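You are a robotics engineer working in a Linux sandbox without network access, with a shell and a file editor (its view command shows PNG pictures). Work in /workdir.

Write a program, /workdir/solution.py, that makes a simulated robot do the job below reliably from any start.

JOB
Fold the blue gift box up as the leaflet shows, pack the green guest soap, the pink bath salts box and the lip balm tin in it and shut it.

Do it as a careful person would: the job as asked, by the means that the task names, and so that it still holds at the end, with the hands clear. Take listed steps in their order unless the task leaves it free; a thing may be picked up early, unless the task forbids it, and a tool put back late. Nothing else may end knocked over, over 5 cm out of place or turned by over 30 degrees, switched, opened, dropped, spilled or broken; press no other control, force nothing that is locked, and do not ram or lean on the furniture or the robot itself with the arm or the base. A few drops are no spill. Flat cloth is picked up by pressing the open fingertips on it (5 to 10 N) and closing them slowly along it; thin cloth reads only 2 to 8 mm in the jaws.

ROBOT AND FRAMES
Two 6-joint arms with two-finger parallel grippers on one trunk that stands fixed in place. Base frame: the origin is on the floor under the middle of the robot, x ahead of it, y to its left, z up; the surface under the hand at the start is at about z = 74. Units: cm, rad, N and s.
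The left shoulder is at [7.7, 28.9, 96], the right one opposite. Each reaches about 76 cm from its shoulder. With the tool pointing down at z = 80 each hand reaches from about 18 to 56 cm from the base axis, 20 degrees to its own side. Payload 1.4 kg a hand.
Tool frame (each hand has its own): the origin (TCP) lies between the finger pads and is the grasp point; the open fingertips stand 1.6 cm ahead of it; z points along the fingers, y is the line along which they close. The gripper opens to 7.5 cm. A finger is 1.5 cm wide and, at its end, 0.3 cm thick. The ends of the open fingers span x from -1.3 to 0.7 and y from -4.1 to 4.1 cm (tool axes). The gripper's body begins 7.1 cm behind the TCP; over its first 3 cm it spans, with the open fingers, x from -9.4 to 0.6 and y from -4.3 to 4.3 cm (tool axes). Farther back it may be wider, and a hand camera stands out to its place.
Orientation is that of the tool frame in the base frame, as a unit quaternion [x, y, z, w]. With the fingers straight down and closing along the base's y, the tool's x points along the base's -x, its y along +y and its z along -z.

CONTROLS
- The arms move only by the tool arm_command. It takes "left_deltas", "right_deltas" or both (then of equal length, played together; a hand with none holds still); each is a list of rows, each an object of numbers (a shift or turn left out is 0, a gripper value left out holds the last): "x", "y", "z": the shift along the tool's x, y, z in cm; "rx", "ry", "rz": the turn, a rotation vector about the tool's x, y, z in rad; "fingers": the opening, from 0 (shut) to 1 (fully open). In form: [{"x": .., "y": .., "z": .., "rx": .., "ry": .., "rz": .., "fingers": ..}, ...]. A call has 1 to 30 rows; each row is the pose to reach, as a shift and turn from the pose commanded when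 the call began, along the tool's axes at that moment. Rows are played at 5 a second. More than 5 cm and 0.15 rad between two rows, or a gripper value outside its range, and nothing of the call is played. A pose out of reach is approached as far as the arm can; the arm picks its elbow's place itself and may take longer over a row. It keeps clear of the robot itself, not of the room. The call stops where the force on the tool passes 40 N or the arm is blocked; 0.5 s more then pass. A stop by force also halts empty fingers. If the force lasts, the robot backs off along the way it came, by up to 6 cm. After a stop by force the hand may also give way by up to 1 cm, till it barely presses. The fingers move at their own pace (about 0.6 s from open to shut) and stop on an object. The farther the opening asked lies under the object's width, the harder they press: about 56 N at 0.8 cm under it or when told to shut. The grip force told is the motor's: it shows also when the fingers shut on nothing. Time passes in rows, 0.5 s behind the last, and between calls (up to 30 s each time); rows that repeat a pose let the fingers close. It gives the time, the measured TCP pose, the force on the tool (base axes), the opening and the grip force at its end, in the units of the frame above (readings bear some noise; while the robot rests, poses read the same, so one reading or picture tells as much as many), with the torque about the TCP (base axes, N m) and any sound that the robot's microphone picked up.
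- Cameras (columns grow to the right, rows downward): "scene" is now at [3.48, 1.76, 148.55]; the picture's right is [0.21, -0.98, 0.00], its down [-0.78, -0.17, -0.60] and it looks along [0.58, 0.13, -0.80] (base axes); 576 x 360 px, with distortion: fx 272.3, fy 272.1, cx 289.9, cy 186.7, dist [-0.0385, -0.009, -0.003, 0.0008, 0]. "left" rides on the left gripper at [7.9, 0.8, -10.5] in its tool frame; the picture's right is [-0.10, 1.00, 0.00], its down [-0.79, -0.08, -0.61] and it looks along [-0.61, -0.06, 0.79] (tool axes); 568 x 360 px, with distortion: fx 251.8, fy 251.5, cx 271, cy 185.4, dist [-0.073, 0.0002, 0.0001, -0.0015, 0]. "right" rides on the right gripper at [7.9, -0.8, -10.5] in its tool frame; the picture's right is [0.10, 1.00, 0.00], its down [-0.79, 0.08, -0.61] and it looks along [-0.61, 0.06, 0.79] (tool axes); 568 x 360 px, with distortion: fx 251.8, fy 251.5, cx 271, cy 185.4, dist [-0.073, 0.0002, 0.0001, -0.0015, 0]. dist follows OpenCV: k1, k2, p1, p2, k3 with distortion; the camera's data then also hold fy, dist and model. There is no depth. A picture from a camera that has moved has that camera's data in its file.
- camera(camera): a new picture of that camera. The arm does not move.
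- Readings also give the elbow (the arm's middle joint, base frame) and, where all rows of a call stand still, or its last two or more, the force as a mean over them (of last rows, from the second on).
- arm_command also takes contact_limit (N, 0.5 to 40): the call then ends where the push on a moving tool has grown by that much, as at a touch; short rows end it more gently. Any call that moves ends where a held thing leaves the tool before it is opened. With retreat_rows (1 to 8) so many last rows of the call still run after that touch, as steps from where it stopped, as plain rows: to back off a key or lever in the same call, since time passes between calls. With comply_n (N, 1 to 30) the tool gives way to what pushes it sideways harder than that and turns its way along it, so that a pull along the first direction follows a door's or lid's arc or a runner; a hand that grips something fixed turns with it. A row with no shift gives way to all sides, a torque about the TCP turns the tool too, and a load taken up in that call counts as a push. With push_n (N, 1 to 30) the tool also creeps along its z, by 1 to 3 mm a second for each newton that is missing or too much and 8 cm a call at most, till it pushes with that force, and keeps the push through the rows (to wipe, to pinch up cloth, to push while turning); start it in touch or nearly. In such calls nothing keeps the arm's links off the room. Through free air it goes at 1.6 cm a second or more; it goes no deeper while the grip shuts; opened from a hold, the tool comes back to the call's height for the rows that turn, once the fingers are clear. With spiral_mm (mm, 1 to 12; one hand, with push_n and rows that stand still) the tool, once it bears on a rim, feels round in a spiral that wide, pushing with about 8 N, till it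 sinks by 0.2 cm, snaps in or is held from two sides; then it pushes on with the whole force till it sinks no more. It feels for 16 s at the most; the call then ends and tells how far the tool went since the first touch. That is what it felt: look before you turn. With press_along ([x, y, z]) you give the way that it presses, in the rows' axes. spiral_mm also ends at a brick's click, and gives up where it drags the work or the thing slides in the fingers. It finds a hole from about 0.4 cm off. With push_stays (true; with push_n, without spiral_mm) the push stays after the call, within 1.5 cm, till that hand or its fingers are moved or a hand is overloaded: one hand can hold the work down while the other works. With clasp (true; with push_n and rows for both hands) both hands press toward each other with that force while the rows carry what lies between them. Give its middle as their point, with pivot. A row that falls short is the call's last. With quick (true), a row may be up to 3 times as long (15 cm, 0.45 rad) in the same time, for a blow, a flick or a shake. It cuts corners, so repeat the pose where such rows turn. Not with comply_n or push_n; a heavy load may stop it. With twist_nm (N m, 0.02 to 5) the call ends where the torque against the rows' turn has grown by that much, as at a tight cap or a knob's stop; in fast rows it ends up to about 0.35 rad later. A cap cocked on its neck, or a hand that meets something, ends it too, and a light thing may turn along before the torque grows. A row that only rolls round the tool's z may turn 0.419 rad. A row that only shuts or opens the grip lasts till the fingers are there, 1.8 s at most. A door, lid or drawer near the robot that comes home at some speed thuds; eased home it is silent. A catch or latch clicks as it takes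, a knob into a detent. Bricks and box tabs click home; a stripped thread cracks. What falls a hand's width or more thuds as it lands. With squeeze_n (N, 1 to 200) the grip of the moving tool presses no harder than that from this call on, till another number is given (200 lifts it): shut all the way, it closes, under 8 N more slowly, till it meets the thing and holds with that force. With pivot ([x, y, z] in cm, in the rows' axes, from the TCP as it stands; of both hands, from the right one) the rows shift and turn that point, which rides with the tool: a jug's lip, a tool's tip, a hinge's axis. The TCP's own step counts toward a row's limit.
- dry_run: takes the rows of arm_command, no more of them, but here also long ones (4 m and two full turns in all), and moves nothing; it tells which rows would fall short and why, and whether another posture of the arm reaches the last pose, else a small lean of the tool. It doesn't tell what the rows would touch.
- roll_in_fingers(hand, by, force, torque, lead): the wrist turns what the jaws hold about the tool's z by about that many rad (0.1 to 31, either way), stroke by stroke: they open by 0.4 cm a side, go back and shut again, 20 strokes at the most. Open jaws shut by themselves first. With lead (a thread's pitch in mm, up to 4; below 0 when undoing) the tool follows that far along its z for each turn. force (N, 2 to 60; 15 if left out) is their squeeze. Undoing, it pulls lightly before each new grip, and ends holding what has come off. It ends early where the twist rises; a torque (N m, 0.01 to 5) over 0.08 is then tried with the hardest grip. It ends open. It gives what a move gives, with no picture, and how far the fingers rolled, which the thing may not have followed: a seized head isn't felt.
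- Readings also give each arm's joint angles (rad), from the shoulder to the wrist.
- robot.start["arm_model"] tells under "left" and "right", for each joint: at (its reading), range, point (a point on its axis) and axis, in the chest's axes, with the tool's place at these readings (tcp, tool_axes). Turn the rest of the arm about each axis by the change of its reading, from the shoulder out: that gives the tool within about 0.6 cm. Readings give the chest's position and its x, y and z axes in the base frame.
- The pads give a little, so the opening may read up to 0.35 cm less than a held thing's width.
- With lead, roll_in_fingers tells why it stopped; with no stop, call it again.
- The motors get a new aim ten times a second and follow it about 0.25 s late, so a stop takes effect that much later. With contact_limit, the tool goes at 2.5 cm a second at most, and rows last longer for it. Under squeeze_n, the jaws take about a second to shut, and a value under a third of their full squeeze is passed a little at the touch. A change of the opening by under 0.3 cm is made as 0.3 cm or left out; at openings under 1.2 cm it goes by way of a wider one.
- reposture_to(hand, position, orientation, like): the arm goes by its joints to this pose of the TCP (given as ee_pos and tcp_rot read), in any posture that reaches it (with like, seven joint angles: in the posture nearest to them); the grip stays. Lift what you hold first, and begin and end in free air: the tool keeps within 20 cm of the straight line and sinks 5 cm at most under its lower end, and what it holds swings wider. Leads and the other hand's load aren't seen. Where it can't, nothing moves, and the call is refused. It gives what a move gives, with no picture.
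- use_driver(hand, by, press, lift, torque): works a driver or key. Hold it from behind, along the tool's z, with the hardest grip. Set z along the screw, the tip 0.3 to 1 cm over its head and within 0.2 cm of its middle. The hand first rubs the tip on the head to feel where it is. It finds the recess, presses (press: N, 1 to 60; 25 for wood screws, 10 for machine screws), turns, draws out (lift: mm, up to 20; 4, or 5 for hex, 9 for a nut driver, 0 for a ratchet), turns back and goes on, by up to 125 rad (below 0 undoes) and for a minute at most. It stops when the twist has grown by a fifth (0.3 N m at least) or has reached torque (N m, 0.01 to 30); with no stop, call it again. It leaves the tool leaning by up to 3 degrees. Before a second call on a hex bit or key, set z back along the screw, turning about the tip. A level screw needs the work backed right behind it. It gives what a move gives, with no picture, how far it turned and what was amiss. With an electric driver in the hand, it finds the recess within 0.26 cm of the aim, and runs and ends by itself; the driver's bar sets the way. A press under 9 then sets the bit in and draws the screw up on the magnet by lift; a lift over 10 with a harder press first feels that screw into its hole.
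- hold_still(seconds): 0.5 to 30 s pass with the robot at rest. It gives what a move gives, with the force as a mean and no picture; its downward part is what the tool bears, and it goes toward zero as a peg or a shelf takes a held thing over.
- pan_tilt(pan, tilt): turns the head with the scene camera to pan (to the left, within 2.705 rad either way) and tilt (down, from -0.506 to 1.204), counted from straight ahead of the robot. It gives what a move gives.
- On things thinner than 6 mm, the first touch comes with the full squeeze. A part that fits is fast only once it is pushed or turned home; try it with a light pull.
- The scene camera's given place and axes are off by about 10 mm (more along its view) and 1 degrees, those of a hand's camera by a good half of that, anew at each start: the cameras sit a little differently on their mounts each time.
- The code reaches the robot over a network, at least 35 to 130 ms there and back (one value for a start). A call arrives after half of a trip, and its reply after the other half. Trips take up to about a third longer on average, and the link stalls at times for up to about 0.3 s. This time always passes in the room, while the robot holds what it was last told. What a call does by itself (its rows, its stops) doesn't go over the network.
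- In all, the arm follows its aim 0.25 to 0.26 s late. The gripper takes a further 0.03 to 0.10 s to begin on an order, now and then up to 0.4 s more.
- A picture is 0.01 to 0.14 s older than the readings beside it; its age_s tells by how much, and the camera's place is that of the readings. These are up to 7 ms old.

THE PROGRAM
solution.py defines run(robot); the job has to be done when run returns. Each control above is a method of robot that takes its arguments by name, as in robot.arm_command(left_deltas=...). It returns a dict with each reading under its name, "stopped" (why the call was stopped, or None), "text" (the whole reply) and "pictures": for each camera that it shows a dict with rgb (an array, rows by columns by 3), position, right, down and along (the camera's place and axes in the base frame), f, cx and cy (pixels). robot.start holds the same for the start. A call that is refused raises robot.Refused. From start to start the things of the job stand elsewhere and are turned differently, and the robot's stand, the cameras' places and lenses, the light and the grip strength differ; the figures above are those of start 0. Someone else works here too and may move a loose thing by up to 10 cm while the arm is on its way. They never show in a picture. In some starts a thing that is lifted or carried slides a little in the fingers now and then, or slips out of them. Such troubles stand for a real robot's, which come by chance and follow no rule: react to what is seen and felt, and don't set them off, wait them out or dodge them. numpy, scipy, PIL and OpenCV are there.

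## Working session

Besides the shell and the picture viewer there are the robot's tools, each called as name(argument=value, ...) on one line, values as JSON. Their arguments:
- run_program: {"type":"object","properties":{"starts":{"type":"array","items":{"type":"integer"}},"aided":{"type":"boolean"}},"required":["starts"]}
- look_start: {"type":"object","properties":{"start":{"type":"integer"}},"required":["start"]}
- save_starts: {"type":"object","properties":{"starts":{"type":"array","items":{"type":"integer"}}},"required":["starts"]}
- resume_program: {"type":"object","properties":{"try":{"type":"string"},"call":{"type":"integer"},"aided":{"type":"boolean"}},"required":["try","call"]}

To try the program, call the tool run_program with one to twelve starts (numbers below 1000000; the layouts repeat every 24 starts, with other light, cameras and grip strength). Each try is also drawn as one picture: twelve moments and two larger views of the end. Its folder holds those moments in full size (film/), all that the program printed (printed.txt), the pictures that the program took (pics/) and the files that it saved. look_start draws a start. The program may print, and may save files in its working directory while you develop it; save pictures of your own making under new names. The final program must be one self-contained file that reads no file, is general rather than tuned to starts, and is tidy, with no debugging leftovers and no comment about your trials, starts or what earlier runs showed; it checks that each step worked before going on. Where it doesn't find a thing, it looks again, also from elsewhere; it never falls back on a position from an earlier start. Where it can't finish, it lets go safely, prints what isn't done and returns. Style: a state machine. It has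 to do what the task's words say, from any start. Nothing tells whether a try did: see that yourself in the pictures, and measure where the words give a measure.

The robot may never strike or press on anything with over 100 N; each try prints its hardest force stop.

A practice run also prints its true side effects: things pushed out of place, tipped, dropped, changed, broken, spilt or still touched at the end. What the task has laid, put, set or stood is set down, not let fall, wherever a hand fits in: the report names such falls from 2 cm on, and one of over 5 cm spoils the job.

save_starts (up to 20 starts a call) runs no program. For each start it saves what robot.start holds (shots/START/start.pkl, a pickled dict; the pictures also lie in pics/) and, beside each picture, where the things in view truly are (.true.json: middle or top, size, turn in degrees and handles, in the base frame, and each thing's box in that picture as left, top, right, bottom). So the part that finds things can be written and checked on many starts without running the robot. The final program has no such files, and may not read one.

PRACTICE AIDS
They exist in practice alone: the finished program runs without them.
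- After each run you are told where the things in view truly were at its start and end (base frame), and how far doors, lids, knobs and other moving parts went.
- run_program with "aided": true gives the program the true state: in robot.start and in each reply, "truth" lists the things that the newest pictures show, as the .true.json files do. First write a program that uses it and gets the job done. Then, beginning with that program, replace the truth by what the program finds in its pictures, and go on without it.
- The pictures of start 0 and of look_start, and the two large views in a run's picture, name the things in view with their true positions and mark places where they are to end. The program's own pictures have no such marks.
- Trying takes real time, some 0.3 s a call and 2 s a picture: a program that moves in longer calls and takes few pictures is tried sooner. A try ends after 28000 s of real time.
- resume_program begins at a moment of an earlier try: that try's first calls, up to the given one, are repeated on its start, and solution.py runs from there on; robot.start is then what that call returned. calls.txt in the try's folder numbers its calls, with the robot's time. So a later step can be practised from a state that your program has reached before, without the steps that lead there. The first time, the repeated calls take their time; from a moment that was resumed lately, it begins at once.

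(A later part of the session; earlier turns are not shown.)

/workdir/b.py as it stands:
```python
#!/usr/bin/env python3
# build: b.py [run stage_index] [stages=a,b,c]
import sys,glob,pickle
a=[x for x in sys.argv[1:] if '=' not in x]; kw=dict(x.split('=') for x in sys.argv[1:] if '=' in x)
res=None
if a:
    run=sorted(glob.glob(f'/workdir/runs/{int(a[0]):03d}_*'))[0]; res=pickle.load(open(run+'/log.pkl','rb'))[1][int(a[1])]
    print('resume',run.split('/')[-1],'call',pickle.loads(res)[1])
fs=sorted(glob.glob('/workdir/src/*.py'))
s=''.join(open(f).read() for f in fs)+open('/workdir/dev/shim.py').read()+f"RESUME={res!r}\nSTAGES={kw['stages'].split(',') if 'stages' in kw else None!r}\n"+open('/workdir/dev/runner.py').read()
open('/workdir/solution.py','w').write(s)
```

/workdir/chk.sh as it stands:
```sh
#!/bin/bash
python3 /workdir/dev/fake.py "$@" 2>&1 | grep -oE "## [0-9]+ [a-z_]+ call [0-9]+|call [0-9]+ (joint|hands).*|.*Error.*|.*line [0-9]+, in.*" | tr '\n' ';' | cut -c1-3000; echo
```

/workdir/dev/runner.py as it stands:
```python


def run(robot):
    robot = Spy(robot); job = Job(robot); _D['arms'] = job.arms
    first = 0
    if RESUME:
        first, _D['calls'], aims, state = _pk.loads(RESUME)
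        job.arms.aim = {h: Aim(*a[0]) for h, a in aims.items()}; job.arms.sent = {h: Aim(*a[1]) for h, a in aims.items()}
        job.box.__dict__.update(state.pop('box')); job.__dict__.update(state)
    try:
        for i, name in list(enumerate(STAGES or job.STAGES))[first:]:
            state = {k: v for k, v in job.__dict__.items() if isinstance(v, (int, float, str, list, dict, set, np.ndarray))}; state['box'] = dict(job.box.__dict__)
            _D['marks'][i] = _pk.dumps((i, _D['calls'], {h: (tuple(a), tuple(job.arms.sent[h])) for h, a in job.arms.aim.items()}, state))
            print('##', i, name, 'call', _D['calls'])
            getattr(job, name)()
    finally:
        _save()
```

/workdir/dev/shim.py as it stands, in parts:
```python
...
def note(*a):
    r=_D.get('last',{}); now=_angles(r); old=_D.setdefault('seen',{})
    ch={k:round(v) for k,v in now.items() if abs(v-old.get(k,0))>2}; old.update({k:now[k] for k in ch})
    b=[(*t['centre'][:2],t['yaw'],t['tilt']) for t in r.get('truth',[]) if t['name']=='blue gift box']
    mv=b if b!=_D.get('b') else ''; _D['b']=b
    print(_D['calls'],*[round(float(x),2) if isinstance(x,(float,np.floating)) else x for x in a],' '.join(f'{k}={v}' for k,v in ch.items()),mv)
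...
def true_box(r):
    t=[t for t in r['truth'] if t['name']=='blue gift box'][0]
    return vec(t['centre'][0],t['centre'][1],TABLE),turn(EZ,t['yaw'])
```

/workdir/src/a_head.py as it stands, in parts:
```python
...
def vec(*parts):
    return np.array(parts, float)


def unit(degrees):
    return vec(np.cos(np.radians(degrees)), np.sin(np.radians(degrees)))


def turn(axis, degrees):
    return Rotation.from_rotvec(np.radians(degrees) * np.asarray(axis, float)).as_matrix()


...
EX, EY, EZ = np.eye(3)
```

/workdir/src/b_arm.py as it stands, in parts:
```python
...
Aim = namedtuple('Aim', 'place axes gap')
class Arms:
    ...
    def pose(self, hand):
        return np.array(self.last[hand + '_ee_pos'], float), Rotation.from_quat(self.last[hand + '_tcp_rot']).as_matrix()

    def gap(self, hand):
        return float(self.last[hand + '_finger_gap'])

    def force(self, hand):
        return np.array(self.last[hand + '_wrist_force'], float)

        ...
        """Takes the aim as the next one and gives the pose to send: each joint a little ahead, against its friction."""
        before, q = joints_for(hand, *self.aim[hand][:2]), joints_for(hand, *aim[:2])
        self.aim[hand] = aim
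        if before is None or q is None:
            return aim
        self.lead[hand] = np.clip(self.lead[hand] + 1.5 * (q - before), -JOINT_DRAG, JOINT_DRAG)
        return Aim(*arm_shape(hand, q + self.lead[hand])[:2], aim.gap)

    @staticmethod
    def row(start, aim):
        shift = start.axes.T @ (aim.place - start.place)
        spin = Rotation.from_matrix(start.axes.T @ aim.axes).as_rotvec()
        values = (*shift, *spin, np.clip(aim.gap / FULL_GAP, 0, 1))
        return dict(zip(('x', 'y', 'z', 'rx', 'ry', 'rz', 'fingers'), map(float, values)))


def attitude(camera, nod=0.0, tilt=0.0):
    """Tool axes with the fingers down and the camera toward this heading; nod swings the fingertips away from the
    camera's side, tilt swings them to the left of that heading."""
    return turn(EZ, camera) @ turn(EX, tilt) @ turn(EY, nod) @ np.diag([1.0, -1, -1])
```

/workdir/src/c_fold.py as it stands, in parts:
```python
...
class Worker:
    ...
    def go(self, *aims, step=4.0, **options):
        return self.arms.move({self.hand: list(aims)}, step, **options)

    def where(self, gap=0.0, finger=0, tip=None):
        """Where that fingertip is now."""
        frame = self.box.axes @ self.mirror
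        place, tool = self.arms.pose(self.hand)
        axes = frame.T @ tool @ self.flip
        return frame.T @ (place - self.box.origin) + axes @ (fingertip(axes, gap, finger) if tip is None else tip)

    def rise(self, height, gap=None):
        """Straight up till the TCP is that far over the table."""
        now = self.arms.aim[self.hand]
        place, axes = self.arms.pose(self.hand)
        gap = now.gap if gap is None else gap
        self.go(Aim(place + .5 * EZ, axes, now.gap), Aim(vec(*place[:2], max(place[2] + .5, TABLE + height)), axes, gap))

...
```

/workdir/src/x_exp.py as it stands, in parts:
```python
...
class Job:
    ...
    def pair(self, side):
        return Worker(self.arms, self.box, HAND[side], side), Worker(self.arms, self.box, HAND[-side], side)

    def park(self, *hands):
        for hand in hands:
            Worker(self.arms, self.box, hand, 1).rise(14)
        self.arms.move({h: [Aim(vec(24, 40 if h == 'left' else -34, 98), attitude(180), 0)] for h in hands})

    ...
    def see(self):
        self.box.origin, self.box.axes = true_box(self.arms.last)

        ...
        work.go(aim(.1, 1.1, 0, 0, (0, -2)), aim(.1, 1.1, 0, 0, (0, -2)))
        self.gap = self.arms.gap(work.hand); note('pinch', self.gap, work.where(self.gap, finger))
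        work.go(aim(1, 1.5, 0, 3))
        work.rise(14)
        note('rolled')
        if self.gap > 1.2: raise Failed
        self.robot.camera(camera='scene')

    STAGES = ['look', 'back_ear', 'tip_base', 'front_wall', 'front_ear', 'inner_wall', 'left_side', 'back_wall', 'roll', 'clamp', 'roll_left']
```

View /tmp/m.png

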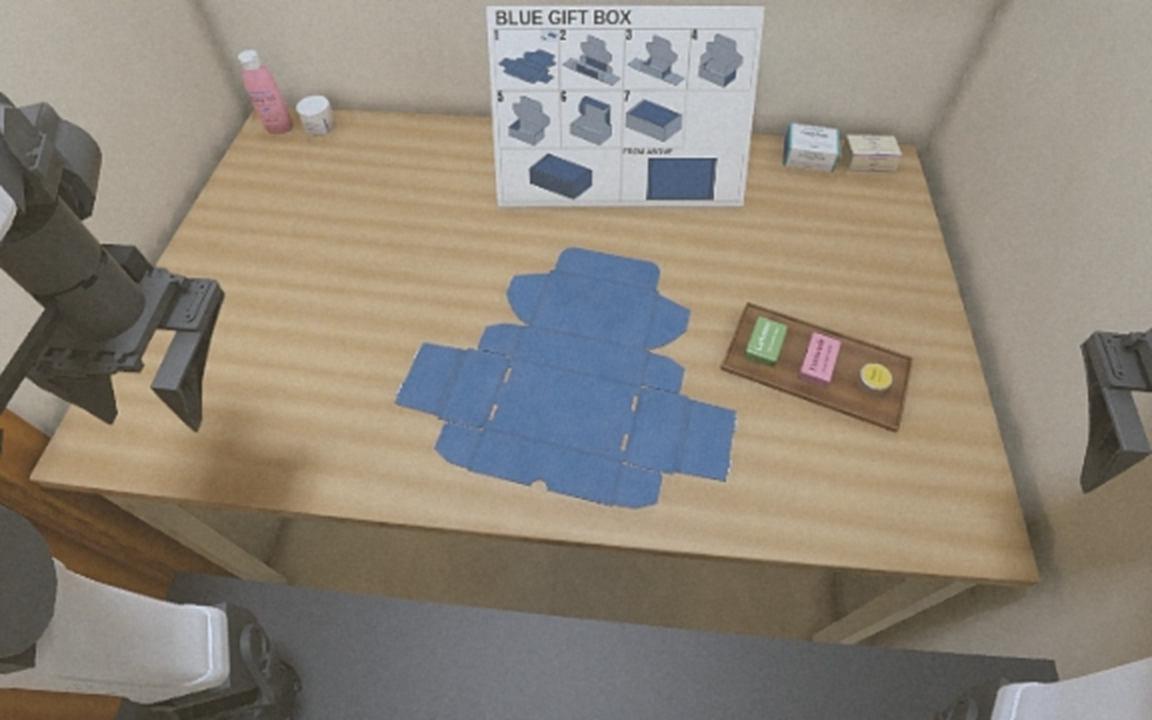

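```bash
cd /workdir && python3 - <<'E'
s=open('src/x_exp.py').read()
i=s.index("    STAGES =")
s=s[:i]+'''    def unclamp(self, side=1):
        work = self.pair(side)[0]
        work.go(Aim(*self.arms.pose(work.hand), 0))
        work.go(Aim(*self.arms.pose(work.hand), 4))
        work.rise(15)

    def grip_wall(self, side, y=-2):
        work = self.pair(side)[0]
        grip, tcp = vec(9.5, y, 4.4), vec(0, 0, 0)
        axes = attitude(-90, 40, -10 * 0)
        work.go(work.aim(grip + (0, -3, 9), axes, 5, tip=tcp))
        work.go(work.aim(grip, axes, 5, tip=tcp), step=2)
        work.go(work.aim(grip, axes, 0, tip=tcp))
        work.go(work.aim(grip, axes, 0, tip=tcp, force=-15 * EZ, bearing=(5, y, 0)), step=1)
        note('clamped', self.arms.gap(work.hand))

    def pack(self):
        self.unclamp()
        self.park('left', 'right')
        work = self.pair(1)[0]
        tcp = vec(0, 0, 0)
        for name, x, tilt in (('soap', -5.3, -15), ('salts', 5.3, 15), ('tin', 0, 0)):
            r = self.robot.camera(camera='scene')
            self.box.origin, self.box.axes = true_box(r)
            t = [t for t in r['truth'] if name in t['name'] and 'goal' not in t['name']][0]
            at = vec(*t['centre'][:2], t['foot_top_z'][0] + 1.9)
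            home = np.degrees(np.arctan2(-30 - at[1], 6 - at[0]))
            heading = home if name == 'tin' else home + (t['yaw'] - home + 90) % 180 - 90
            axes = attitude(heading, 30)
            at = at - .8 * axes[:, 2] * (1, 1, 0)
            work.go(Aim(at + 12 * EZ, axes, 7.5))
            work.go(Aim(at, axes, 7.5), step=2)
            work.go(Aim(at, axes, 0), squeeze_n=20)
            width = self.arms.gap('right')
            note('gripped', width, self.arms.pose('right')[0] - at)
            work.go(Aim(at + 3 * EZ, axes, 0), Aim(at + 12 * EZ, axes, 0), step=2)
            axes = attitude(-90, 30, tilt)
            goal = vec(x, -.2, 2.3 + abs(np.sin(np.radians(tilt))) * 2.2)
            work.go(work.aim(goal + (-.4 * x, -1.5, 11), axes, tip=tcp))
            work.go(work.aim(goal, axes, tip=tcp), step=1.5)
            note('down', work.where(tip=tcp), self.arms.force('right'))
            work.go(work.aim(goal, axes, width + 1, tip=tcp))
            work.go(work.aim(goal + (-.4 * x, -1.5, 11), axes, width + 1, tip=tcp), step=2, squeeze_n=200)
            note('placed', [(t['name'][:9], t['centre'], t['yaw'], t['tilt']) for t in self.arms.last['truth'] if name in t['name'] and 'goal' not in t['name']])
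            self.park('right')

    def wing(self, side=1):
        work, help_ = self.pair(side)
        self.see()
        self.grip_wall(-side)
        hinge, tcp = vec(8.68, 6.2, 13.5), vec(0, 0, 0)

        def aim(angle, gap=0.0, back=0.0):
            axes = attitude(-angle, 48)
            return work.aim(hinge + 4 * vec(*unit(-angle), 0) - back * axes[:, 2], axes, gap, tip=tcp)

        work.go(aim(0, 5, 7))
        work.go(aim(0, 5), step=2)
        work.go(aim(0), aim(0))
        note('wing pinched', self.arms.gap(work.hand))
        work.go(*(aim(a) for a in range(5, 111, 5)), step=1.5)
        note('twisted', work.where(tip=tcp) - hinge)
        self.arms.last = self.robot.hold_still(seconds=8)
        work.go(*(aim(a) for a in range(105, 59, -5)), step=1.5)
        work.go(aim(60, 4), aim(60, 4, 7), step=2)
        note('wing let go')

        def side_aim(x, y, gap):
            return work.aim((x, y, 14.3), attitude(0, 48), gap)

        work.go(side_aim(15, 5.6, 4.4))
        work.go(side_aim(5.5, 5.6, 4.4), step=1)
        note('wing pushed', work.where(4.4))
        work.go(side_aim(5.5, 6, 0), step=1)
        note('squeezed', self.arms.gap(work.hand))
        self.arms.last = self.robot.hold_still(seconds=2)
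        work.go(side_aim(5.5, 5.6, 4.4), side_aim(15, 5.6, 4.4), step=2)
        note('wing')
        self.robot.camera(camera='scene')

    def wing_left(self):
        self.unclamp(-1)
        self.pair(1)[0].go(self.pair(1)[0].aim((15, -4, 15), attitude(-90, 40)))
        self.pair(-1)[0].go(self.pair(-1)[0].aim((18, -2, 17), attitude(-45, 40)))
        self.wing(-1)

    def end(self):
        note('end')

    STAGES = ['look', 'back_ear', 'tip_base', 'front_wall', 'front_ear', 'inner_wall', 'left_side', 'back_wall', 'roll', 'clamp', 'roll_left',
              'pack', 'wing', 'wing_left', 'end']
'''
open('src/x_exp.py','w').write(s)
E
./b.py && ./chk.sh 39.3 13.6 look,wing,wing_left; ./b.py 46 10
```

```text
## 0 look call 0;## 1 wing call 5;call 13 hands 2.4 j6 j6;## 2 wing_left call 22;call 32 joint 0.05 left [-0.27  0.65  1.29  1.49  0.77 -1.96];

resume 046_start9 call 161
```

```bash
cd /workdir && sed -i 's/axes = attitude(-angle, 48)/axes = attitude(-angle, 44)/' src/x_exp.py && ./b.py 46 10
```

```text
resume 046_start9 call 161
```

resume_program(try="046_start9", call=161, aided=true)

```text
start 9: the program ran to its end; ended at 621 s after 104 calls; force stops 0; side effects: gift box right side is still touched; gift box right inner is still touched; picture: runs/048_start9/film.png
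truly, at the start (base frame, cm): blue gift box middle [39.8, 12.2, 74.1], turned -88.0 degrees; green guest soap middle [39.4, -25.8, 75.4], turned 126.0 degrees; blue gift box inside top [40.2, 12.2, 74.3], turned -88.0 degrees; pink bath salts box middle [45.7, -21.2, 75.4], turned 126.0 degrees; lip balm tin middle [51.9, -16.6, 75.3], turned 126.0 degrees; blue gift box front wall middle [30.8, 11.8, 74.1], turned to 0.0 degrees (shut 90.0, open 0.0); blue gift box right inner wall middle [40.6, -7.7, 74.1], turned to 0.0 degrees (shut 90.0, open 0.0); wooden gift tray middle [45.7, -21.2, 74.5], turned 126.0 degrees; blue gift box right front ear middle [31.4, -0.3, 74.1], turned to -0.0 degrees (shut 90.0, open 0.0); blue gift box left front ear middle [30.4, 23.9, 74.1], turned to -0.0 degrees (shut 90.0, open 0.0); blue gift box right wall top middle [40.5, -4.3, 74.1], turned to 0.0 degrees (shut 90.0, open 0.0); blue gift box right outer wall middle [40.3, -0.8, 74.1], turned to -0.0 degrees (shut 90.0, open 0.0); blue gift box left outer wall middle [39.2, 25.2, 74.1], turned to -0.0 degrees (shut 90.0, open 0.0); blue gift box back wall middle [48.8, 12.6, 74.1], turned to -0.0 degrees (shut 90.0, open 0.0); blue gift box left wall top middle [39.1, 28.7, 74.1], turned to 0.0 degrees (shut 90.0, open 0.0); blue gift box right back ear middle [49.2, 0.5, 74.1], turned to 0.0 degrees (shut 90.0, open 0.0)
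truly, at the end (base frame, cm): blue gift box middle [37.6, 18.9, 74.1], turned -80.0 degrees; green guest soap middle [36.1, 24.9, 75.3], turned -168.0 degrees; blue gift box inside top [37.9, 19.0, 74.3], turned -80.0 degrees; lip balm tin middle [37.9, 16.0, 76.5], turned 160.0 degrees; blue gift box right front ear middle [35.9, 9.0, 77.2], turned to 89.6 degrees (shut 90.0, open 0.0); blue gift box right inner wall middle [39.1, 9.9, 77.3], turned to 87.9 degrees (shut 90.0, open 0.0); blue gift box right outer wall middle [39.2, 9.2, 77.3], turned to 90.0 degrees (shut 90.0, open 0.0); blue gift box right wall top middle [39.2, 9.6, 80.4], turned to 92.6 degrees (shut 90.0, open 0.0); blue gift box right back ear middle [42.4, 10.1, 77.1], turned to 89.6 degrees (shut 90.0, open 0.0); blue gift box left lid wing middle [39.4, 27.8, 86.2], turned to 97.5 degrees (shut 90.0, open 0.0); blue gift box right lid wing middle [42.3, 10.8, 86.2], turned to 87.4 degrees (shut 90.0, open 0.0); blue gift box front wall middle [31.7, 17.9, 77.3], turned to 89.4 degrees (shut 90.0, open 0.0); blue gift box left wall top middle [35.9, 28.3, 80.5], turned to 83.7 degrees (shut 90.0, open 0.0); blue gift box left back ear middle [39.1, 28.8, 77.1], turned to 89.5 degrees (shut 90.0, open 0.0); blue gift box back wall middle [43.3, 19.9, 77.3], turned to 90.5 degrees (shut 90.0, open 0.0); blue gift box left outer wall middle [35.9, 28.6, 77.3], turned to 89.6 degrees (shut 90.0, open 0.0)
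truly, parts that move: blue gift box front wall turns from 90 (shut) to 0 (open) degrees: 0 at the start, 0 to 89.4 on the way, 89.4 at the end; blue gift box right inner wall turns from 90 (shut) to 0 (open) degrees: 0 at the start, 0 to 93.2 on the way, 87.9 at the end; blue gift box right front ear turns from 90 (shut) to 0 (open) degrees: -0 at the start, -0 to 90 on the way, 89.6 at the end; blue gift box left front ear turns from 90 (shut) to 0 (open) degrees: -0 at the start, -0 to 93.9 on the way, 89.5 at the end; blue gift box right wall top turns from 90 (shut) to 0 (open) degrees: 0 at the start, 0 to 92.8 on the way, 92.6 at the end; blue gift box right outer wall turns from 90 (shut) to 0 (open) degrees: -0 at the start, -0 to 90.4 on the way, 90 at the end; blue gift box left outer wall turns from 90 (shut) to 0 (open) degrees: -0 at the start, -0.2 to 90.4 on the way, 89.6 at the end; blue gift box back wall turns from 90 (shut) to 0 (open) degrees: -0 at the start, -0 to 90.6 on the way, 90.5 at the end
=95 Lout=68 Lfe=87 
177 wall 75 [ 9.99 -0.86  4.84] Lout=85 
178 wall 90 [ 9.48 -0.92  4.74] Lout=90 Lfe=90 
180 press 23 5.5 [ 9.54 -0.88  4.27] 5.54  
181 press 12 4.9 [ 9.6  -0.94  3.56] 4.86 Ltop=99 Lin=14 front=88 
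182 press 0 4 [ 9.76 -0.82  2.71] 3.82 Lin=40 
183 press 0 3 [ 9.66 -0.63  1.04] 2.95 Lin=58 Lbe=92 
184 pinch 0.86 [ 9.92 -0.52  1.28] Lin=107 Ltop=74 Lbe=90 [(39.3, 13.5, -90.0, 0)]
185   !! heard click, click
186 rolled Ltop=82 Lin=97 
## 11 pack call 187
197 gripped 4.5 [-0.08  0.12 -0.22] Rin=91 [(39.3, 13.6, -90.0, 0)]
200 down [-5.3  -0.44  2.81] [-0.8  0.6 -1. ]  
202 placed [('green gue', [39.0, 20.1, 75.3], 179.0, 0)]  [(39.2, 13.9, -91.0, 0)]
208 gripped 4.03 [-0.13 -0.01 -0.25]  
210   !! right hand out of reach, approached as f row 11 (row 11: joint 4 at its end (1 is at the shoulder); short by 1.0 cm and 0.017 rad)
211 down [ 5.53 -0.36  2.93] [ 0.9 -0.5 -0.6]  [(39.4, 14.3, -89.0, 0)]
213   !! right hand out of reach, approached as f row 6 (row 6: joint 4 at its end (1 is at the shoulder); short by 1.3 cm and 0.0 rad)
213 placed [('pink bath', [38.8, 8.6, 75.3], 178.0, 0)]  
219 gripped 4.25 [-0.68 -0.44 -0.5 ]  
222 down [-0.24 -0.03  3.88] [-1.6 -0.7  5.9]  [(39.0, 18.8, -81.0, 0)]
224 placed [('lip balm ', [39.3, 16.0, 76.5], 162.0, 86)]  [(39.0, 18.7, -81.0, 0)]
## 12 wing call 226
230   !! left hand out of reach, approached as fa row 5 (row 5: the arm would meet the robot's body; short by 0.5 cm and 0.017 rad)
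230 clamped 0.86  [(38.8, 18.7, -81.0, 0)]
233 wing pinched 0.22  
234 twisted [-0.83 -4.47 -1.29] Rwing=111 lid=2 [(38.6, 18.7, -82.0, 0)]
237 wing let go Rwing=61 
239 wing pushed [ 6.52  5.1  12.9 ] Rwing=140 lid=-2 
240 squeezed 0.65 Rwing=172 [(38.6, 18.8, -82.0, 0)]
242 wing Rwing=97 
## 13 wing_left call 243
244   !! left hand out of reach, approached as fa row 1 (row 1: the arm would meet the robot's body; short by 0.6 cm and 0.017 rad)
245   !! left hand out of reach, approached as fa row 1 (row 1: the arm would meet the robot's body; short by 0.5 cm and 0.017 rad)
252 clamped 0.86 Rtop=90 Rwing=87 [(37.6, 19.1, -80.0, 0)]
255 wing pinched 0.22  [(37.5, 19.0, -79.0, 0)]
256 twisted [-1.37 -5.37 -2.27] Lwing=107 Rin=88 Rtop=92 [(37.1, 19.1, -77.0, 1)]
259 wing let go Lwing=58 back=91 [(37.2, 19.1, -78.0, 0)]
261 wing pushed [ 7.13  4.19 12.2 ] Lwing=118 lid=1 [(37.6, 19.0, -80.0, 1)]
262 squeezed 0.43 Lwing=172 [(37.6, 18.9, -80.0, 1)]
264 wing Lwing=98 [(37.6, 18.9, -80.0, 0)]
## 14 end call 265
265 end
```

```bash
cd /workdir && python3 - <<'E'
s=open('src/x_exp.py').read()
s=s.replace('''            work.go(work.aim(goal + (-.4 * x, -1.5, 11), axes, tip=tcp))
''','''            level = attitude(-90, 33)
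            work.go(work.aim((max(26, work.where()[0]), -5, 13), level, tip=tcp), work.aim((.5 * x, -2, 12), level, tip=tcp))
''').replace("work.go(work.aim(goal + (-.4 * x, -1.5, 11), axes, width + 1, tip=tcp), step=2, squeeze_n=200)","work.go(work.aim(goal + (-.1 * x, 0, 2), axes, width + 1, tip=tcp), work.aim((.5 * x, -2, 12), level, width + 1, tip=tcp), step=2, squeeze_n=200)").replace("('soap', -5.3, -15), ('salts', 5.3, 15)","('soap', -4.8, -13), ('salts', 4.8, 13)")
s=s.replace('''    def end(self):''','''    @staticmethod
    def on_lid(lid, tuck, along, x=0.0, off=0.0):
        return vec(x, 6.05, 6.44) + turn(EX, lid) @ (11.49 * EZ + turn(EX, tuck) @ (along * EZ + off * EY))

    def tuck(self):
        work = self.pair(-1)[0]
        self.see()
        tcp = vec(0, 0, 0)

        def aim(lid, tuck, gap=0.0, back=0.0):
            axes = turn(EX, lid + tuck) @ attitude(0, 38)
            return work.aim(self.on_lid(lid, tuck, 3.6, 4.5) - back * axes[:, 2], axes, gap, tip=tcp)

        work.go(aim(-1, 0, 5, 6))
        work.go(aim(-1, 0, 5), step=2)
        work.go(aim(-1, 0), aim(-1, 0))
        note('tuck pinched', self.arms.gap('left'))
        work.go(*(aim(-40 * t, 120 * t) for t in np.linspace(0, 1, 16)), step=1.5)
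        note('tuck bent')
        self.robot.camera(camera='scene')
        self.arms.last = self.robot.hold_still(seconds=10)
        work.go(*(aim(-40 + 40 * t, 120 - 55 * t) for t in np.linspace(0, 1, 10)), step=1.5)
        work.go(aim(0, 65, 4), aim(0, 65, 4, 6), step=2)
        note('tuck')
        self.unclamp(1)
        self.park('right')
        self.robot.camera(camera='scene')

    def shut(self):
        work = self.pair(-1)[0]
        self.see()
        finger = 1 if attitude(0)[1, 1] < 0 else -1

        def aim(lid, tuck, lean, gap, along=3.3, up=0.0):
            return work.aim(self.on_lid(lid, tuck, along, 0, .15) + up * EZ, attitude(0, 15, lean), gap, finger)

        work.go(aim(-8, 65, 25, 7, up=5))
        for a in ((-8, 65, 25, 7), (25, 70, 20, 7), (45, 78, 12, 6.5), (56, 84, 10, 5.5), (58, 100, 15, 4.6), (60, 114, 20, 3.8), (70, 110, 25, 3.8), (78, 104, 28, 3.8)):
            work.go(aim(*a), step=1)
            note('shut', a, work.where(a[3], finger), self.arms.gap('left'))
            if a[0] in (56, 60, 78): self.robot.camera(camera='scene')
        work.go(aim(78, 104, 28, 7), step=1)
        note('opened')

    def end(self):''').replace("'wing_left', 'end'","'wing_left', 'tuck', 'shut', 'end'")
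open('src/x_exp.py','w').write(s)
E
./b.py && ./chk.sh 39.3 13.6 look,wing,wing_left,tuck,shut; ./b.py 48 11
```

```text
## 0 look call 0;## 1 wing call 5;## 2 wing_left call 22;call 32 joint 0.09 left [-0.24  0.61  1.31  1.44  0.83 -1.89];## 3 tuck call 44;call 45 joint 0.03 left [ 0.04  0.52  1.11  1.5   0.91 -1.53];call 46 joint 0.11 left [ 0.06  0.51  1.18  1.43  0.91 -1.5 ];call 49 joint 0.08 left [ 0.18  0.55  2.63 -1.46  1.09 -1.54];call 52 joint 0.08 left [ 0.18  0.55  2.63 -1.46  1.09 -1.54];## 4 shut call 59;

resume 048_start9 call 187
```

```bash
cd /workdir && sed -i 's/aim(-40 \* t, 120 \* t)/aim(-46 * t, 120 * t)/; s/aim(-40 + 40 \* t, 120 - 55 \* t)/aim(-46 + 46 * t, 120 - 55 * t)/; s/work.go(aim(-1, 0, 5, 6))/work.go(aim(-1, 10, 5, 5))/' src/x_exp.py && ./b.py 48 11
```

```text
resume 048_start9 call 187
```

resume_program(try="048_start9", call=187, aided=true)

```text
start 9: the program ran to its end; ended at 672 s after 105 calls; force stops 0; side effects: gift box lid is still touched; gift box flap is still touched; picture: runs/049_start9/film.png
truly, at the start (base frame, cm): blue gift box middle [39.8, 12.2, 74.1], turned -88.0 degrees; green guest soap middle [39.4, -25.8, 75.4], turned 126.0 degrees; blue gift box inside top [40.2, 12.2, 74.3], turned -88.0 degrees; pink bath salts box middle [45.7, -21.2, 75.4], turned 126.0 degrees; lip balm tin middle [51.9, -16.6, 75.3], turned 126.0 degrees; blue gift box front wall middle [30.8, 11.8, 74.1], turned to 0.0 degrees (shut 90.0, open 0.0); blue gift box right inner wall middle [40.6, -7.7, 74.1], turned to 0.0 degrees (shut 90.0, open 0.0); wooden gift tray middle [45.7, -21.2, 74.5], turned 126.0 degrees; blue gift box right front ear middle [31.4, -0.3, 74.1], turned to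 -0.0 degrees (shut 90.0, open 0.0); blue gift box left front ear middle [30.4, 23.9, 74.1], turned to -0.0 degrees (shut 90.0, open 0.0); blue gift box right wall top middle [40.5, -4.3, 74.1], turned to 0.0 degrees (shut 90.0, open 0.0); blue gift box right outer wall middle [40.3, -0.8, 74.1], turned to -0.0 degrees (shut 90.0, open 0.0); blue gift box left outer wall middle [39.2, 25.2, 74.1], turned to -0.0 degrees (shut 90.0, open 0.0); blue gift box back wall middle [48.8, 12.6, 74.1], turned to -0.0 degrees (shut 90.0, open 0.0); blue gift box left wall top middle [39.1, 28.7, 74.1], turned to 0.0 degrees (shut 90.0, open 0.0); blue gift box right back ear middle [49.2, 0.5, 74.1], turned to 0.0 degrees (shut 90.0, open 0.0)
truly, at the end (base frame, cm): blue gift box middle [38.5, 14.9, 74.1], turned -84.0 degrees; blue gift box inside top [38.9, 14.9, 74.3], turned -84.0 degrees; lip balm tin middle [39.0, 15.5, 75.2], turned 115.0 degrees; blue gift box tuck flap middle [31.4, 14.1, 80.6], turned to 63.0 degrees (shut 90.0, open 0.0); blue gift box front wall middle [32.6, 14.3, 77.3], turned to 89.5 degrees (shut 90.0, open 0.0); blue gift box lid middle [38.7, 14.9, 81.6], turned to 77.3 degrees (shut 90.0, open 0.0); blue gift box left lid wing middle [37.3, 23.2, 79.4], turned to 98.3 degrees (shut 90.0, open 0.0); blue gift box left front ear middle [34.2, 24.0, 77.2], turned to 89.5 degrees (shut 90.0, open 0.0); blue gift box right lid wing middle [39.1, 6.1, 79.4], turned to 88.3 degrees (shut 90.0, open 0.0); blue gift box right front ear middle [36.2, 5.1, 77.2], turned to 89.5 degrees (shut 90.0, open 0.0); blue gift box left wall top middle [37.5, 24.3, 80.5], turned to 86.4 degrees (shut 90.0, open 0.0); blue gift box right wall top middle [39.5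, 5.4, 80.4], turned to 94.7 degrees (shut 90.0, open 0.0); blue gift box left inner wall middle [37.5, 24.0, 77.4], turned to 92.9 degrees (shut 90.0, open 0.0); blue gift box right inner wall middle [39.5, 5.8, 77.3], turned to 85.2 degrees (shut 90.0, open 0.0); blue gift box left outer wall middle [37.5, 24.7, 77.3], turned to 89.6 degrees (shut 90.0, open 0.0); blue gift box right outer wall middle [39.5, 5.1, 77.3], turned to 89.6 degrees (shut 90.0, open 0.0)
truly, parts that move: blue gift box front wall turns from 90 (shut) to 0 (open) degrees: 0 at the start, 0 to 89.5 on the way, 89.5 at the end; blue gift box right inner wall turns from 90 (shut) to 0 (open) degrees: 0 at the start, 0 to 93.2 on the way, 85.2 at the end; blue gift box right front ear turns from 90 (shut) to 0 (open) degrees: -0 at the start, -0 to 90 on the way, 89.5 at the end; blue gift box left front ear turns from 90 (shut) to 0 (open) degrees: -0 at the start, -0 to 93.9 on the way, 89.5 at the end; blue gift box right wall top turns from 90 (shut) to 0 (open) degrees: 0 at the start, 0 to 94.8 on the way, 94.7 at the end; blue gift box right outer wall turns from 90 (shut) to 0 (open) degrees: -0 at the start, -0 to 90.4 on the way, 89.6 at the end; blue gift box left outer wall turns from 90 (shut) to 0 (open) degrees: -0 at the start, -0.2 to 90.4 on the way, 89.6 at the end; blue gift box back wall turns from 90 (shut) to 0 (open) degrees: -0 at the start, -0 to 91.2 on the way, 91.2 at the end
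39.3, 13.5, -90.0, 0)]
200 down [-4.66 -0.36  2.67] [-1.9 -1.1  0.5] Lin=97 Lbe=90 front=89 back=89 
202 placed [('green gue', [39.2, 19.1, 75.3], -179.0, 0)]  
208 gripped 4.03 [-0.28 -0.18 -0.45]  
211 down [ 4.81 -0.33  2.58] [-1.5 -2.3 -0.5]  
213 placed [('pink bath', [39.2, 9.0, 75.3], 179.0, 0)]  
219 gripped 4.25 [-0.08  0.03 -0.37]  
222 down [-0.04 -0.08  2.29] [-0.3  1.5  0.2]  
224 placed [('lip balm ', [39.4, 14.2, 75.2], 110.0, 0)]  
## 12 wing call 226
230   !! left hand out of reach, approached as fa row 8 (row 8: the arm would meet the robot's body; short by 0.7 cm and 0.017 rad)
230 clamped 0.86  [(39.1, 13.6, -90.0, 0)]
233 wing pinched 0.22  
234 twisted [-0.97 -4.21 -0.44] Rwing=111 lid=3 [(39.1, 13.6, -91.0, 0)]
237 wing let go Rwing=61 
239 wing pushed [ 6.13  5.43 13.65] Rwing=141 lid=-2 
240 squeezed 0.68 Rwing=172 lid=1 
242 wing Rwing=98 
## 13 wing_left call 243
244   !! left hand out of reach, approached as fa row 1 (row 1: the arm would meet the robot's body; short by 0.6 cm and 0.017 rad)
245   !! left hand out of reach, approached as fa row 1 (row 1: the arm would meet the robot's body; short by 0.6 cm and 0.017 rad)
252 clamped 0.86 Rtop=91 Rwing=85 Ltop=86 [(35.7, 15.6, -79.0, 0)]
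255 wing pinched 0.22  [(35.4, 15.6, -78.0, 0)]
256 twisted [-1.18 -4.95 -1.74] Lwing=108 Rin=87 Rtop=94 Lin=94 [(35.2, 15.6, -77.0, 3)]
259 wing let go Lwing=58 back=91 [(35.3, 15.6, -77.0, 0)]
261 wing pushed [ 7.08  4.64 12.41] Lwing=123 [(35.7, 15.4, -80.0, 1)]
262 squeezed 0.47 Lwing=172 [(35.7, 15.3, -80.0, 1)]
264 wing Lwing=98 [(35.7, 15.3, -80.0, 0)]
## 14 tuck call 265
268 tuck pinched 0.22 tuck=-5 
269 tuck bent tuck=93 lid=-7 back=85 [(37.5, 14.8, -85.0, 0)]
273 tuck tuck=49 back=91 lid=4 [(36.5, 15.1, -81.0, 0)]
## 15 shut call 279
281 shut (-8, 65, 25, 7) [-0.03  4.19 18.03] 6.98 tuck=81 [(37.7, 14.8, -84.0, 0)]
282 shut (25, 70, 20, 7) [ 0.15 -2.38 15.59] 6.98 tuck=72 lid=28 [(37.8, 14.8, -84.0, 0)]
283 shut (45, 78, 12, 6.5) [ 0.39 -6.19 11.62] 6.7 lid=46 Rwing=88 [(37.9, 14.8, -84.0, 0)]
284 shut (56, 84, 10, 5.5) [ 0.45 -7.04  9.46] 5.54 tuck=54 lid=64 [(37.8, 14.8, -84.0, 0)]
286 shut (58, 100, 15, 4.6) [ 0.46 -6.56  8.47] 4.64 lid=69 [(37.6, 14.7, -84.0, 0)]
287 shut (60, 114, 20, 3.8) [ 0.5  -6.13  7.76] 3.78 tuck=57 lid=74 
289 shut (70, 110, 25, 3.8) [ 0.58 -6.06  6.52] 3.78 tuck=64 lid=77 
290 shut (78, 104, 28, 3.8) [ 0.55 -5.79  5.93] 3.78 tuck=73 
292 opened tuck=63 [(38.5, 14.9, -84.0, 0)]
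## 16 end call 292
292 end
```

```bash
cd /workdir && ./m.py 49 3 1.5 scene 3: crop=120,60,400,290
```

```text
8 (1260, 1035)
```

View /tmp/m.png

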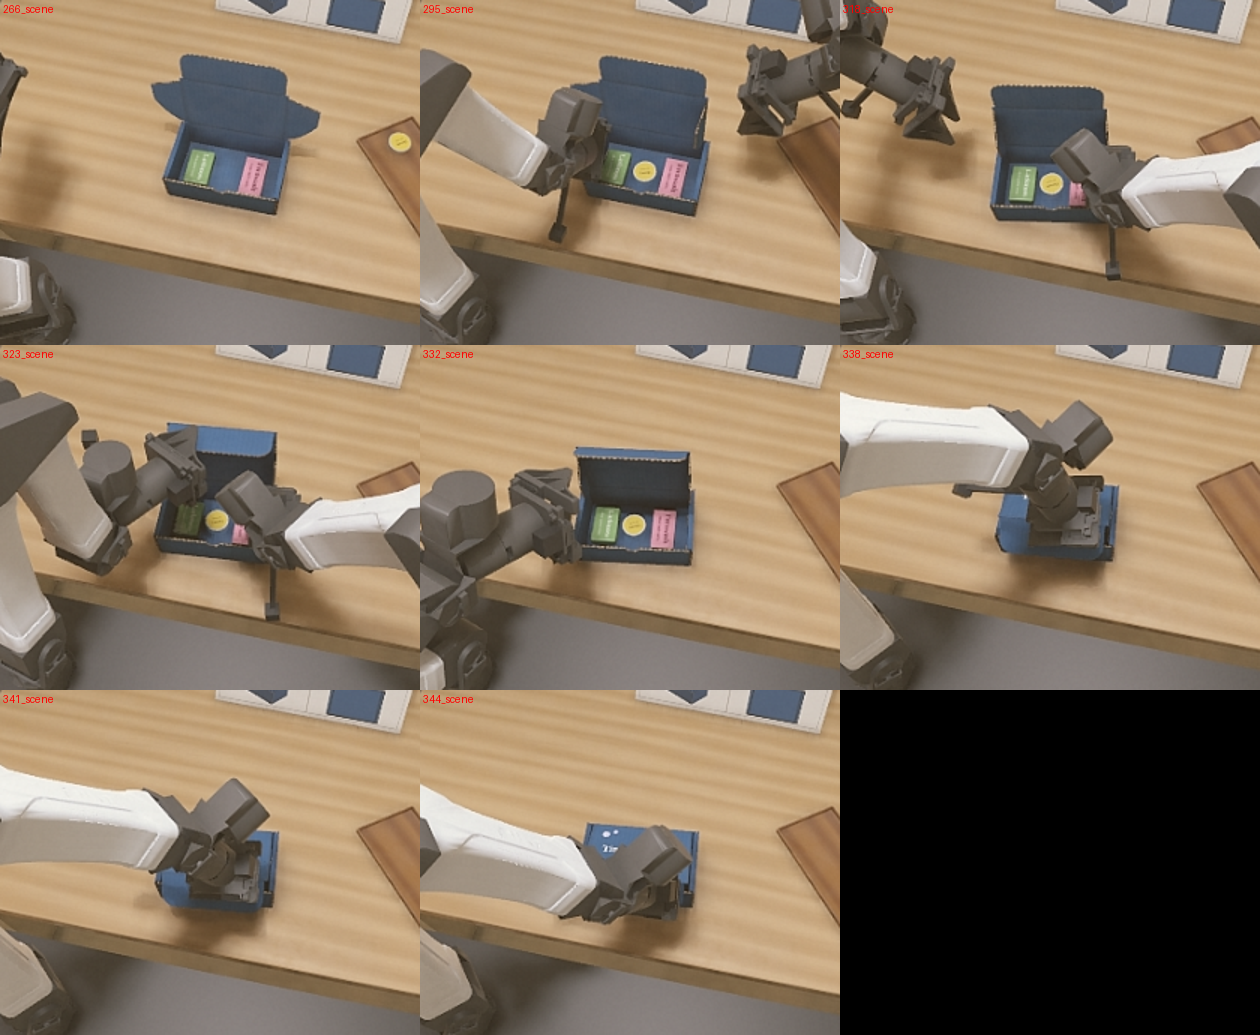

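```bash
cd /workdir && python3 - <<'E'
s=open('src/x_exp.py').read()
a=s.index("    def grip_wall"); b=s.index("    def pack")
s=s[:a]+'''    def grip_wall(self, side):
        work = self.pair(side)[0]
        grip, tcp = vec(5.5, -5.9, 4.9), vec(0, 0, 0)
        axes = attitude(0, 30)
        work.go(work.aim((16, -6, 14), axes, 5, tip=tcp), work.aim(grip + (1, 0, 6), axes, 4, tip=tcp))
        work.go(work.aim(grip, axes, 4, tip=tcp), step=2)
        work.go(work.aim(grip, axes, 0, tip=tcp))
        work.go(work.aim(grip, axes, 0, tip=tcp, force=-12 * EZ, bearing=(5, -4, 0)), step=1)
        note('clamped', self.arms.gap(work.hand))

'''+s[b:]
a=s.index("    def wing_left"); b=s.index("    @staticmethod\n    def on_lid")
s=s[:a]+'''    def wing_left(self):
        self.unclamp(-1)
        self.pair(-1)[0].go(self.pair(-1)[0].aim((18, -3, 17), attitude(0, 40)))
        self.wing(-1)

'''+s[b:]
a=s.index("        work.go(aim(-1, 10, 5, 5))"); b=s.index("    def end(self)")
s=s[:a]+'''        work.go(aim(-1, 10, 5, 5))
        work.go(aim(-1, 4, 5), step=2)
        work.go(aim(-1, 4), aim(-1, 4))
        note('tuck pinched', self.arms.gap('left'))
        work.go(*(aim(-2, t) for t in np.linspace(4, 82, 12)), step=1.5)
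        note('tuck bent')
        self.arms.last = self.robot.hold_still(seconds=10)
        work.go(*(aim(-1, t) for t in np.linspace(82, 45, 6)), step=1.5)
        work.go(aim(0, 45, 3.5), aim(0, 45, 3.5, 7), step=2)
        note('tuck')

    def crease(self):
        work = self.pair(-1)[0]
        self.see()

        def aim(tuck, up=0.0, gap=None):
            lean = np.interp(tuck, (45, 150), (25, 10))
            gap = np.interp(tuck, (90, 150), (7.5, 4.5)) if gap is None else gap
            return work.aim(self.on_lid(0, tuck, 4.2, 1, .15) + up * EZ, attitude(0, 35, lean), gap, 1)

        work.go(aim(40, 4))
        for top in (60, 80, 100, 120, 140, 155):
            work.go(aim(top - 10), aim(top), step=1)
            note('sweep', top, work.where(self.arms.gap('left'), 1) - self.on_lid(0, top, 4.2, 1, .15))
        work.go(aim(170, gap=0), step=1)
        note('squeezed', self.arms.gap('left'))
        self.arms.last = self.robot.hold_still(seconds=15)
        work.go(*(aim(t) for t in range(150, 80, -10)), aim(90, 5), step=1.5)
        note('creased')
        self.unclamp(1)
        self.park('right')
        self.robot.camera(camera='scene')

    def shut(self):
        work = self.pair(-1)[0]
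        self.see()

        def aim(lid, off=.15, force=0):
            return work.aim(vec(0, 6.05, 6.44) + turn(EX, lid) @ vec(0, off, 9.5), attitude(0, 35, np.interp(lid, (0, 90), (-5, 10))), force=turn(EX, lid) @ vec(0, -force, 0))

        work.go(work.aim((0, 7.5, 21), attitude(0, 40, 0)))
        work.go(aim(0, 1.5), step=2)
        for lid in (30, 55, 70, 80, 90):
            work.go(aim(lid - 10), aim(lid - 5), aim(lid), step=1)
            note('lid', lid)
        work.go(aim(90, force=6), step=.5)
        note('pressed')
        self.arms.last = self.robot.hold_still(seconds=5)
        work.go(aim(90), aim(80), step=.5)
        note('eased')
        work.go(aim(60), aim(40), step=.7)
        note('off')
        self.robot.camera(camera='scene')

'''+s[b:]
s=s.replace("'tuck', 'shut'","'tuck', 'crease', 'shut'")
open('src/x_exp.py','w').write(s)
E
./b.py && ./chk.sh 39.3 13.6 look,wing,wing_left,tuck,crease,shut; ./b.py 49 12
```

```text
## 0 look call 0;## 1 wing call 5;## 2 wing_left call 22;call 26 joint 0.1 left [-0.31  0.27  1.78  1.33  0.91 -1.96];call 31 joint 0.09 left [-0.24  0.61  1.31  1.44  0.83 -1.89];## 3 tuck call 43;call 47 joint 0.05 left [ 0.24  0.29  2.92 -1.49  1.15 -1.52];call 47 hands 2.4 body body;call 49 joint -0.01 left [ 0.25  0.33  2.93 -1.55  1.15 -1.53];call 49 hands 2.4 body body;## 4 crease call 50;call 52 hands 2.1 fin-1 j6;call 53 hands 1.5 fin-1 j6;call 54 hands 1.2 root-1 j6;call 55 hands 1.1 fin-1 j6;call 56 hands 1.3 fin-1 j6;call 57 hands 1.7 root-1 j6;call 58 hands 1.4 body j6;call 60 hands 1.1 fin-1 j6;call 63 hands 0.0 root-1 j6;call 64 hands 0.0 root-1 j6;call 65 hands 1.5 root-1 j6;## 5 shut call 66;

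resume 049_start9 call 226
```

```bash
cd /workdir && sed -i 's/vec(5.5, -5.9, 4.9), vec(0, 0, 0)/vec(6.2, -5.9, 5.2), vec(0, 0, 0)/; s/        axes = attitude(0, 30)$/        axes = attitude(0, 45)/; s/np.linspace(4, 82, 12)/np.linspace(4, 75, 12)/; s/np.linspace(82, 45, 6)/np.linspace(75, 45, 6)/; s/self.on_lid(0, tuck, 4.2, 1, .15)/self.on_lid(0, tuck, 4.2, 2.5, .15)/; s/self.on_lid(0, top, 4.2, 1, .15)/self.on_lid(0, top, 4.2, 2.5, .15)/' src/x_exp.py && ./b.py && ./chk.sh 39.3 13.6 look,wing,wing_left,tuck,crease,shut; ./b.py 49 12
```

```text
## 0 look call 0;## 1 wing call 5;call 6 joint 0.08 left [-0.29  0.24  2.05  1.13  0.83 -1.97];## 2 wing_left call 22;call 26 joint 0.1 left [-0.31  0.27  1.78  1.33  0.91 -1.96];call 31 joint 0.09 left [-0.24  0.61  1.31  1.44  0.83 -1.89];## 3 tuck call 43;## 4 crease call 50;## 5 shut call 66;

resume 049_start9 call 226
```

resume_program(try="049_start9", call=226, aided=true)

```text
start 9: the program ran to its end; ended at 705 s after 73 calls; force stops 0; side effects: none; picture: runs/050_start9/film.png
truly, at the start (base frame, cm): blue gift box middle [39.8, 12.2, 74.1], turned -88.0 degrees; green guest soap middle [39.4, -25.8, 75.4], turned 126.0 degrees; blue gift box inside top [40.2, 12.2, 74.3], turned -88.0 degrees; pink bath salts box middle [45.7, -21.2, 75.4], turned 126.0 degrees; lip balm tin middle [51.9, -16.6, 75.3], turned 126.0 degrees; blue gift box front wall middle [30.8, 11.8, 74.1], turned to 0.0 degrees (shut 90.0, open 0.0); blue gift box right inner wall middle [40.6, -7.7, 74.1], turned to 0.0 degrees (shut 90.0, open 0.0); wooden gift tray middle [45.7, -21.2, 74.5], turned 126.0 degrees; blue gift box right front ear middle [31.4, -0.3, 74.1], turned to -0.0 degrees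 (shut 90.0, open 0.0); blue gift box left front ear middle [30.4, 23.9, 74.1], turned to -0.0 degrees (shut 90.0, open 0.0); blue gift box right wall top middle [40.5, -4.3, 74.1], turned to 0.0 degrees (shut 90.0, open 0.0); blue gift box right outer wall middle [40.3, -0.8, 74.1], turned to -0.0 degrees (shut 90.0, open 0.0); blue gift box left outer wall middle [39.2, 25.2, 74.1], turned to -0.0 degrees (shut 90.0, open 0.0); blue gift box back wall middle [48.8, 12.6, 74.1], turned to -0.0 degrees (shut 90.0, open 0.0); blue gift box left wall top middle [39.1, 28.7, 74.1], turned to 0.0 degrees (shut 90.0, open 0.0); blue gift box right back ear middle [49.2, 0.5, 74.1], turned to 0.0 degrees (shut 90.0, open 0.0)
truly, at the end (base frame, cm): blue gift box middle [34.7, 13.6, 74.1], turned -94.0 degrees; green guest soap middle [35.3, 20.0, 75.3], turned 175.0 degrees; blue gift box inside top [35.1, 13.6, 74.3], turned -94.0 degrees; pink bath salts box middle [34.4, 9.0, 75.3], turned 175.0 degrees; lip balm tin middle [35.2, 14.4, 75.2], turned 107.0 degrees; blue gift box lid middle [36.2, 13.5, 84.4], turned to 46.0 degrees (shut 90.0, open 0.0); blue gift box tuck flap middle [29.2, 14.0, 88.4], turned to 39.3 degrees (shut 90.0, open 0.0); blue gift box left lid wing middle [35.2, 22.0, 82.7], turned to 97.5 degrees (shut 90.0, open 0.0); blue gift box right lid wing middle [34.0, 5.2, 82.7], turned to 96.4 degrees (shut 90.0, open 0.0); blue gift box back wall middle [40.5, 13.2, 77.3], turned to 91.2 degrees (shut 90.0, open 0.0); blue gift box left wall top middle [35.4, 23.1, 80.5], turned to 84.0 degrees (shut 90.0, open 0.0); blue gift box right wall top middle [34.0, 4.1, 80.5], turned to 89.3 degrees (shut 90.0, open 0.0); blue gift box left inner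 wall middle [35.3, 22.7, 77.4], turned to 95.3 degrees (shut 90.0, open 0.0); blue gift box front wall middle [28.8, 14.1, 77.3], turned to 89.7 degrees (shut 90.0, open 0.0); blue gift box right inner wall middle [34.0, 4.5, 77.4], turned to 90.0 degrees (shut 90.0, open 0.0); blue gift box left outer wall middle [35.4, 23.4, 77.3], turned to 89.6 degrees (shut 90.0, open 0.0)
truly, parts that move: blue gift box front wall turns from 90 (shut) to 0 (open) degrees: 0 at the start, 0 to 90.9 on the way, 89.7 at the end; blue gift box right inner wall turns from 90 (shut) to 0 (open) degrees: 0 at the start, 0 to 92 on the way, 90 at the end; blue gift box right front ear turns from 90 (shut) to 0 (open) degrees: -0 at the start, -0 to 89.9 on the way, 89.5 at the end; blue gift box left front ear turns from 90 (shut) to 0 (open) degrees: -0 at the start, -0 to 89.5 on the way, 89.5 at the end; blue gift box right wall top turns from 90 (shut) to 0 (open) degrees: 0 at the start, 0 to 89.3 on the way, 89.3 at the end; blue gift box right outer wall turns from 90 (shut) to 0 (open) degrees: -0 at the start, -0 to 90.4 on the way, 89.6 at the end; blue gift box left outer wall turns from 90 (shut) to 0 (open) degrees: -0 at the start, -0 to 89.6 on the way, 89.6 at the end; blue gift box back wall turns from 90 (shut) to 0 (open) degrees: -0 at the start, -0 to 91.2 on the way, 91.2 at the end
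## 12 wing call 226
230 clamped 0.25 Lfe=90 front=89 Lin=97 Ltop=83 Lout=90 back=89 Rfe=90 Rin=91 Rtop=88 Rout=90 [(39.3, 13.5, -91.0, 1)]
233 wing pinched 0.22  
234 twisted [-0.76 -4.18 -0.49] Rwing=111 tuck=-4 [(39.3, 13.5, -91.0, 2)]
237 wing let go Rwing=61 tuck=-1 [(39.3, 13.5, -91.0, 1)]
239 wing pushed [ 6.22  5.41 13.78] Rwing=140 lid=-2 [(39.3, 13.5, -91.0, 0)]
240 squeezed 0.68 Rwing=172 lid=1 tuck=1 
242 wing Rwing=97 lid=-2 
## 13 wing_left call 243
251 clamped 0.25  [(38.9, 13.2, -92.0, 0)]
254 wing pinched 0.22 lid=2 
255 twisted [-1.59 -4.32 -0.57] Lwing=111 tuck=-2 [(38.9, 13.2, -92.0, 2)]
258 wing let go Lwing=62 lid=0 [(38.9, 13.2, -92.0, 0)]
260 wing pushed [ 5.95  5.56 14.05] Lwing=139 
261 squeezed 0.65 Lwing=172 lid=2 tuck=1 
263 wing Lwing=98 
## 14 tuck call 264
267 tuck pinched 0.22 tuck=7 lid=-2 
268 tuck bent tuck=71 lid=2 [(39.0, 13.2, -92.0, 0)]
271 tuck tuck=41 
## 15 crease call 271
273 sweep 60 [-0.02  0.25  0.29] tuck=45 
274 sweep 80 [-0.1   0.45  0.8 ] tuck=54 lid=5 
275 sweep 100 [-0.26  0.66  1.4 ] tuck=70 
276 sweep 120 [-0.48  1.26  2.35]  
277 sweep 140 [-0.51  2.8   3.63] tuck=66 lid=-4 
278 sweep 155 [-0.24  1.17  0.75] lid=11 tuck=40 back=91 [(38.9, 13.1, -92.0, 0)]
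279 squeezed 0.0 lid=8 
281 creased lid=2 [(38.9, 13.2, -92.0, 0)]
## 16 shut call 287
290 lid 30 lid=12 [(37.4, 13.1, -92.0, 0)]
291 lid 55 lid=26 [(36.6, 13.1, -92.0, 0)]
292 lid 70 lid=34 [(36.3, 13.1, -93.0, 0)]
293 lid 80 lid=38 [(36.0, 13.1, -93.0, 0)]
294 lid 90 lid=47 
295 pressed lid=77 [(35.0, 13.6, -94.0, 0)]
297 eased lid=57 [(34.7, 13.6, -94.0, 0)]
298 off lid=46 
## 17 end call 299
299 end
```

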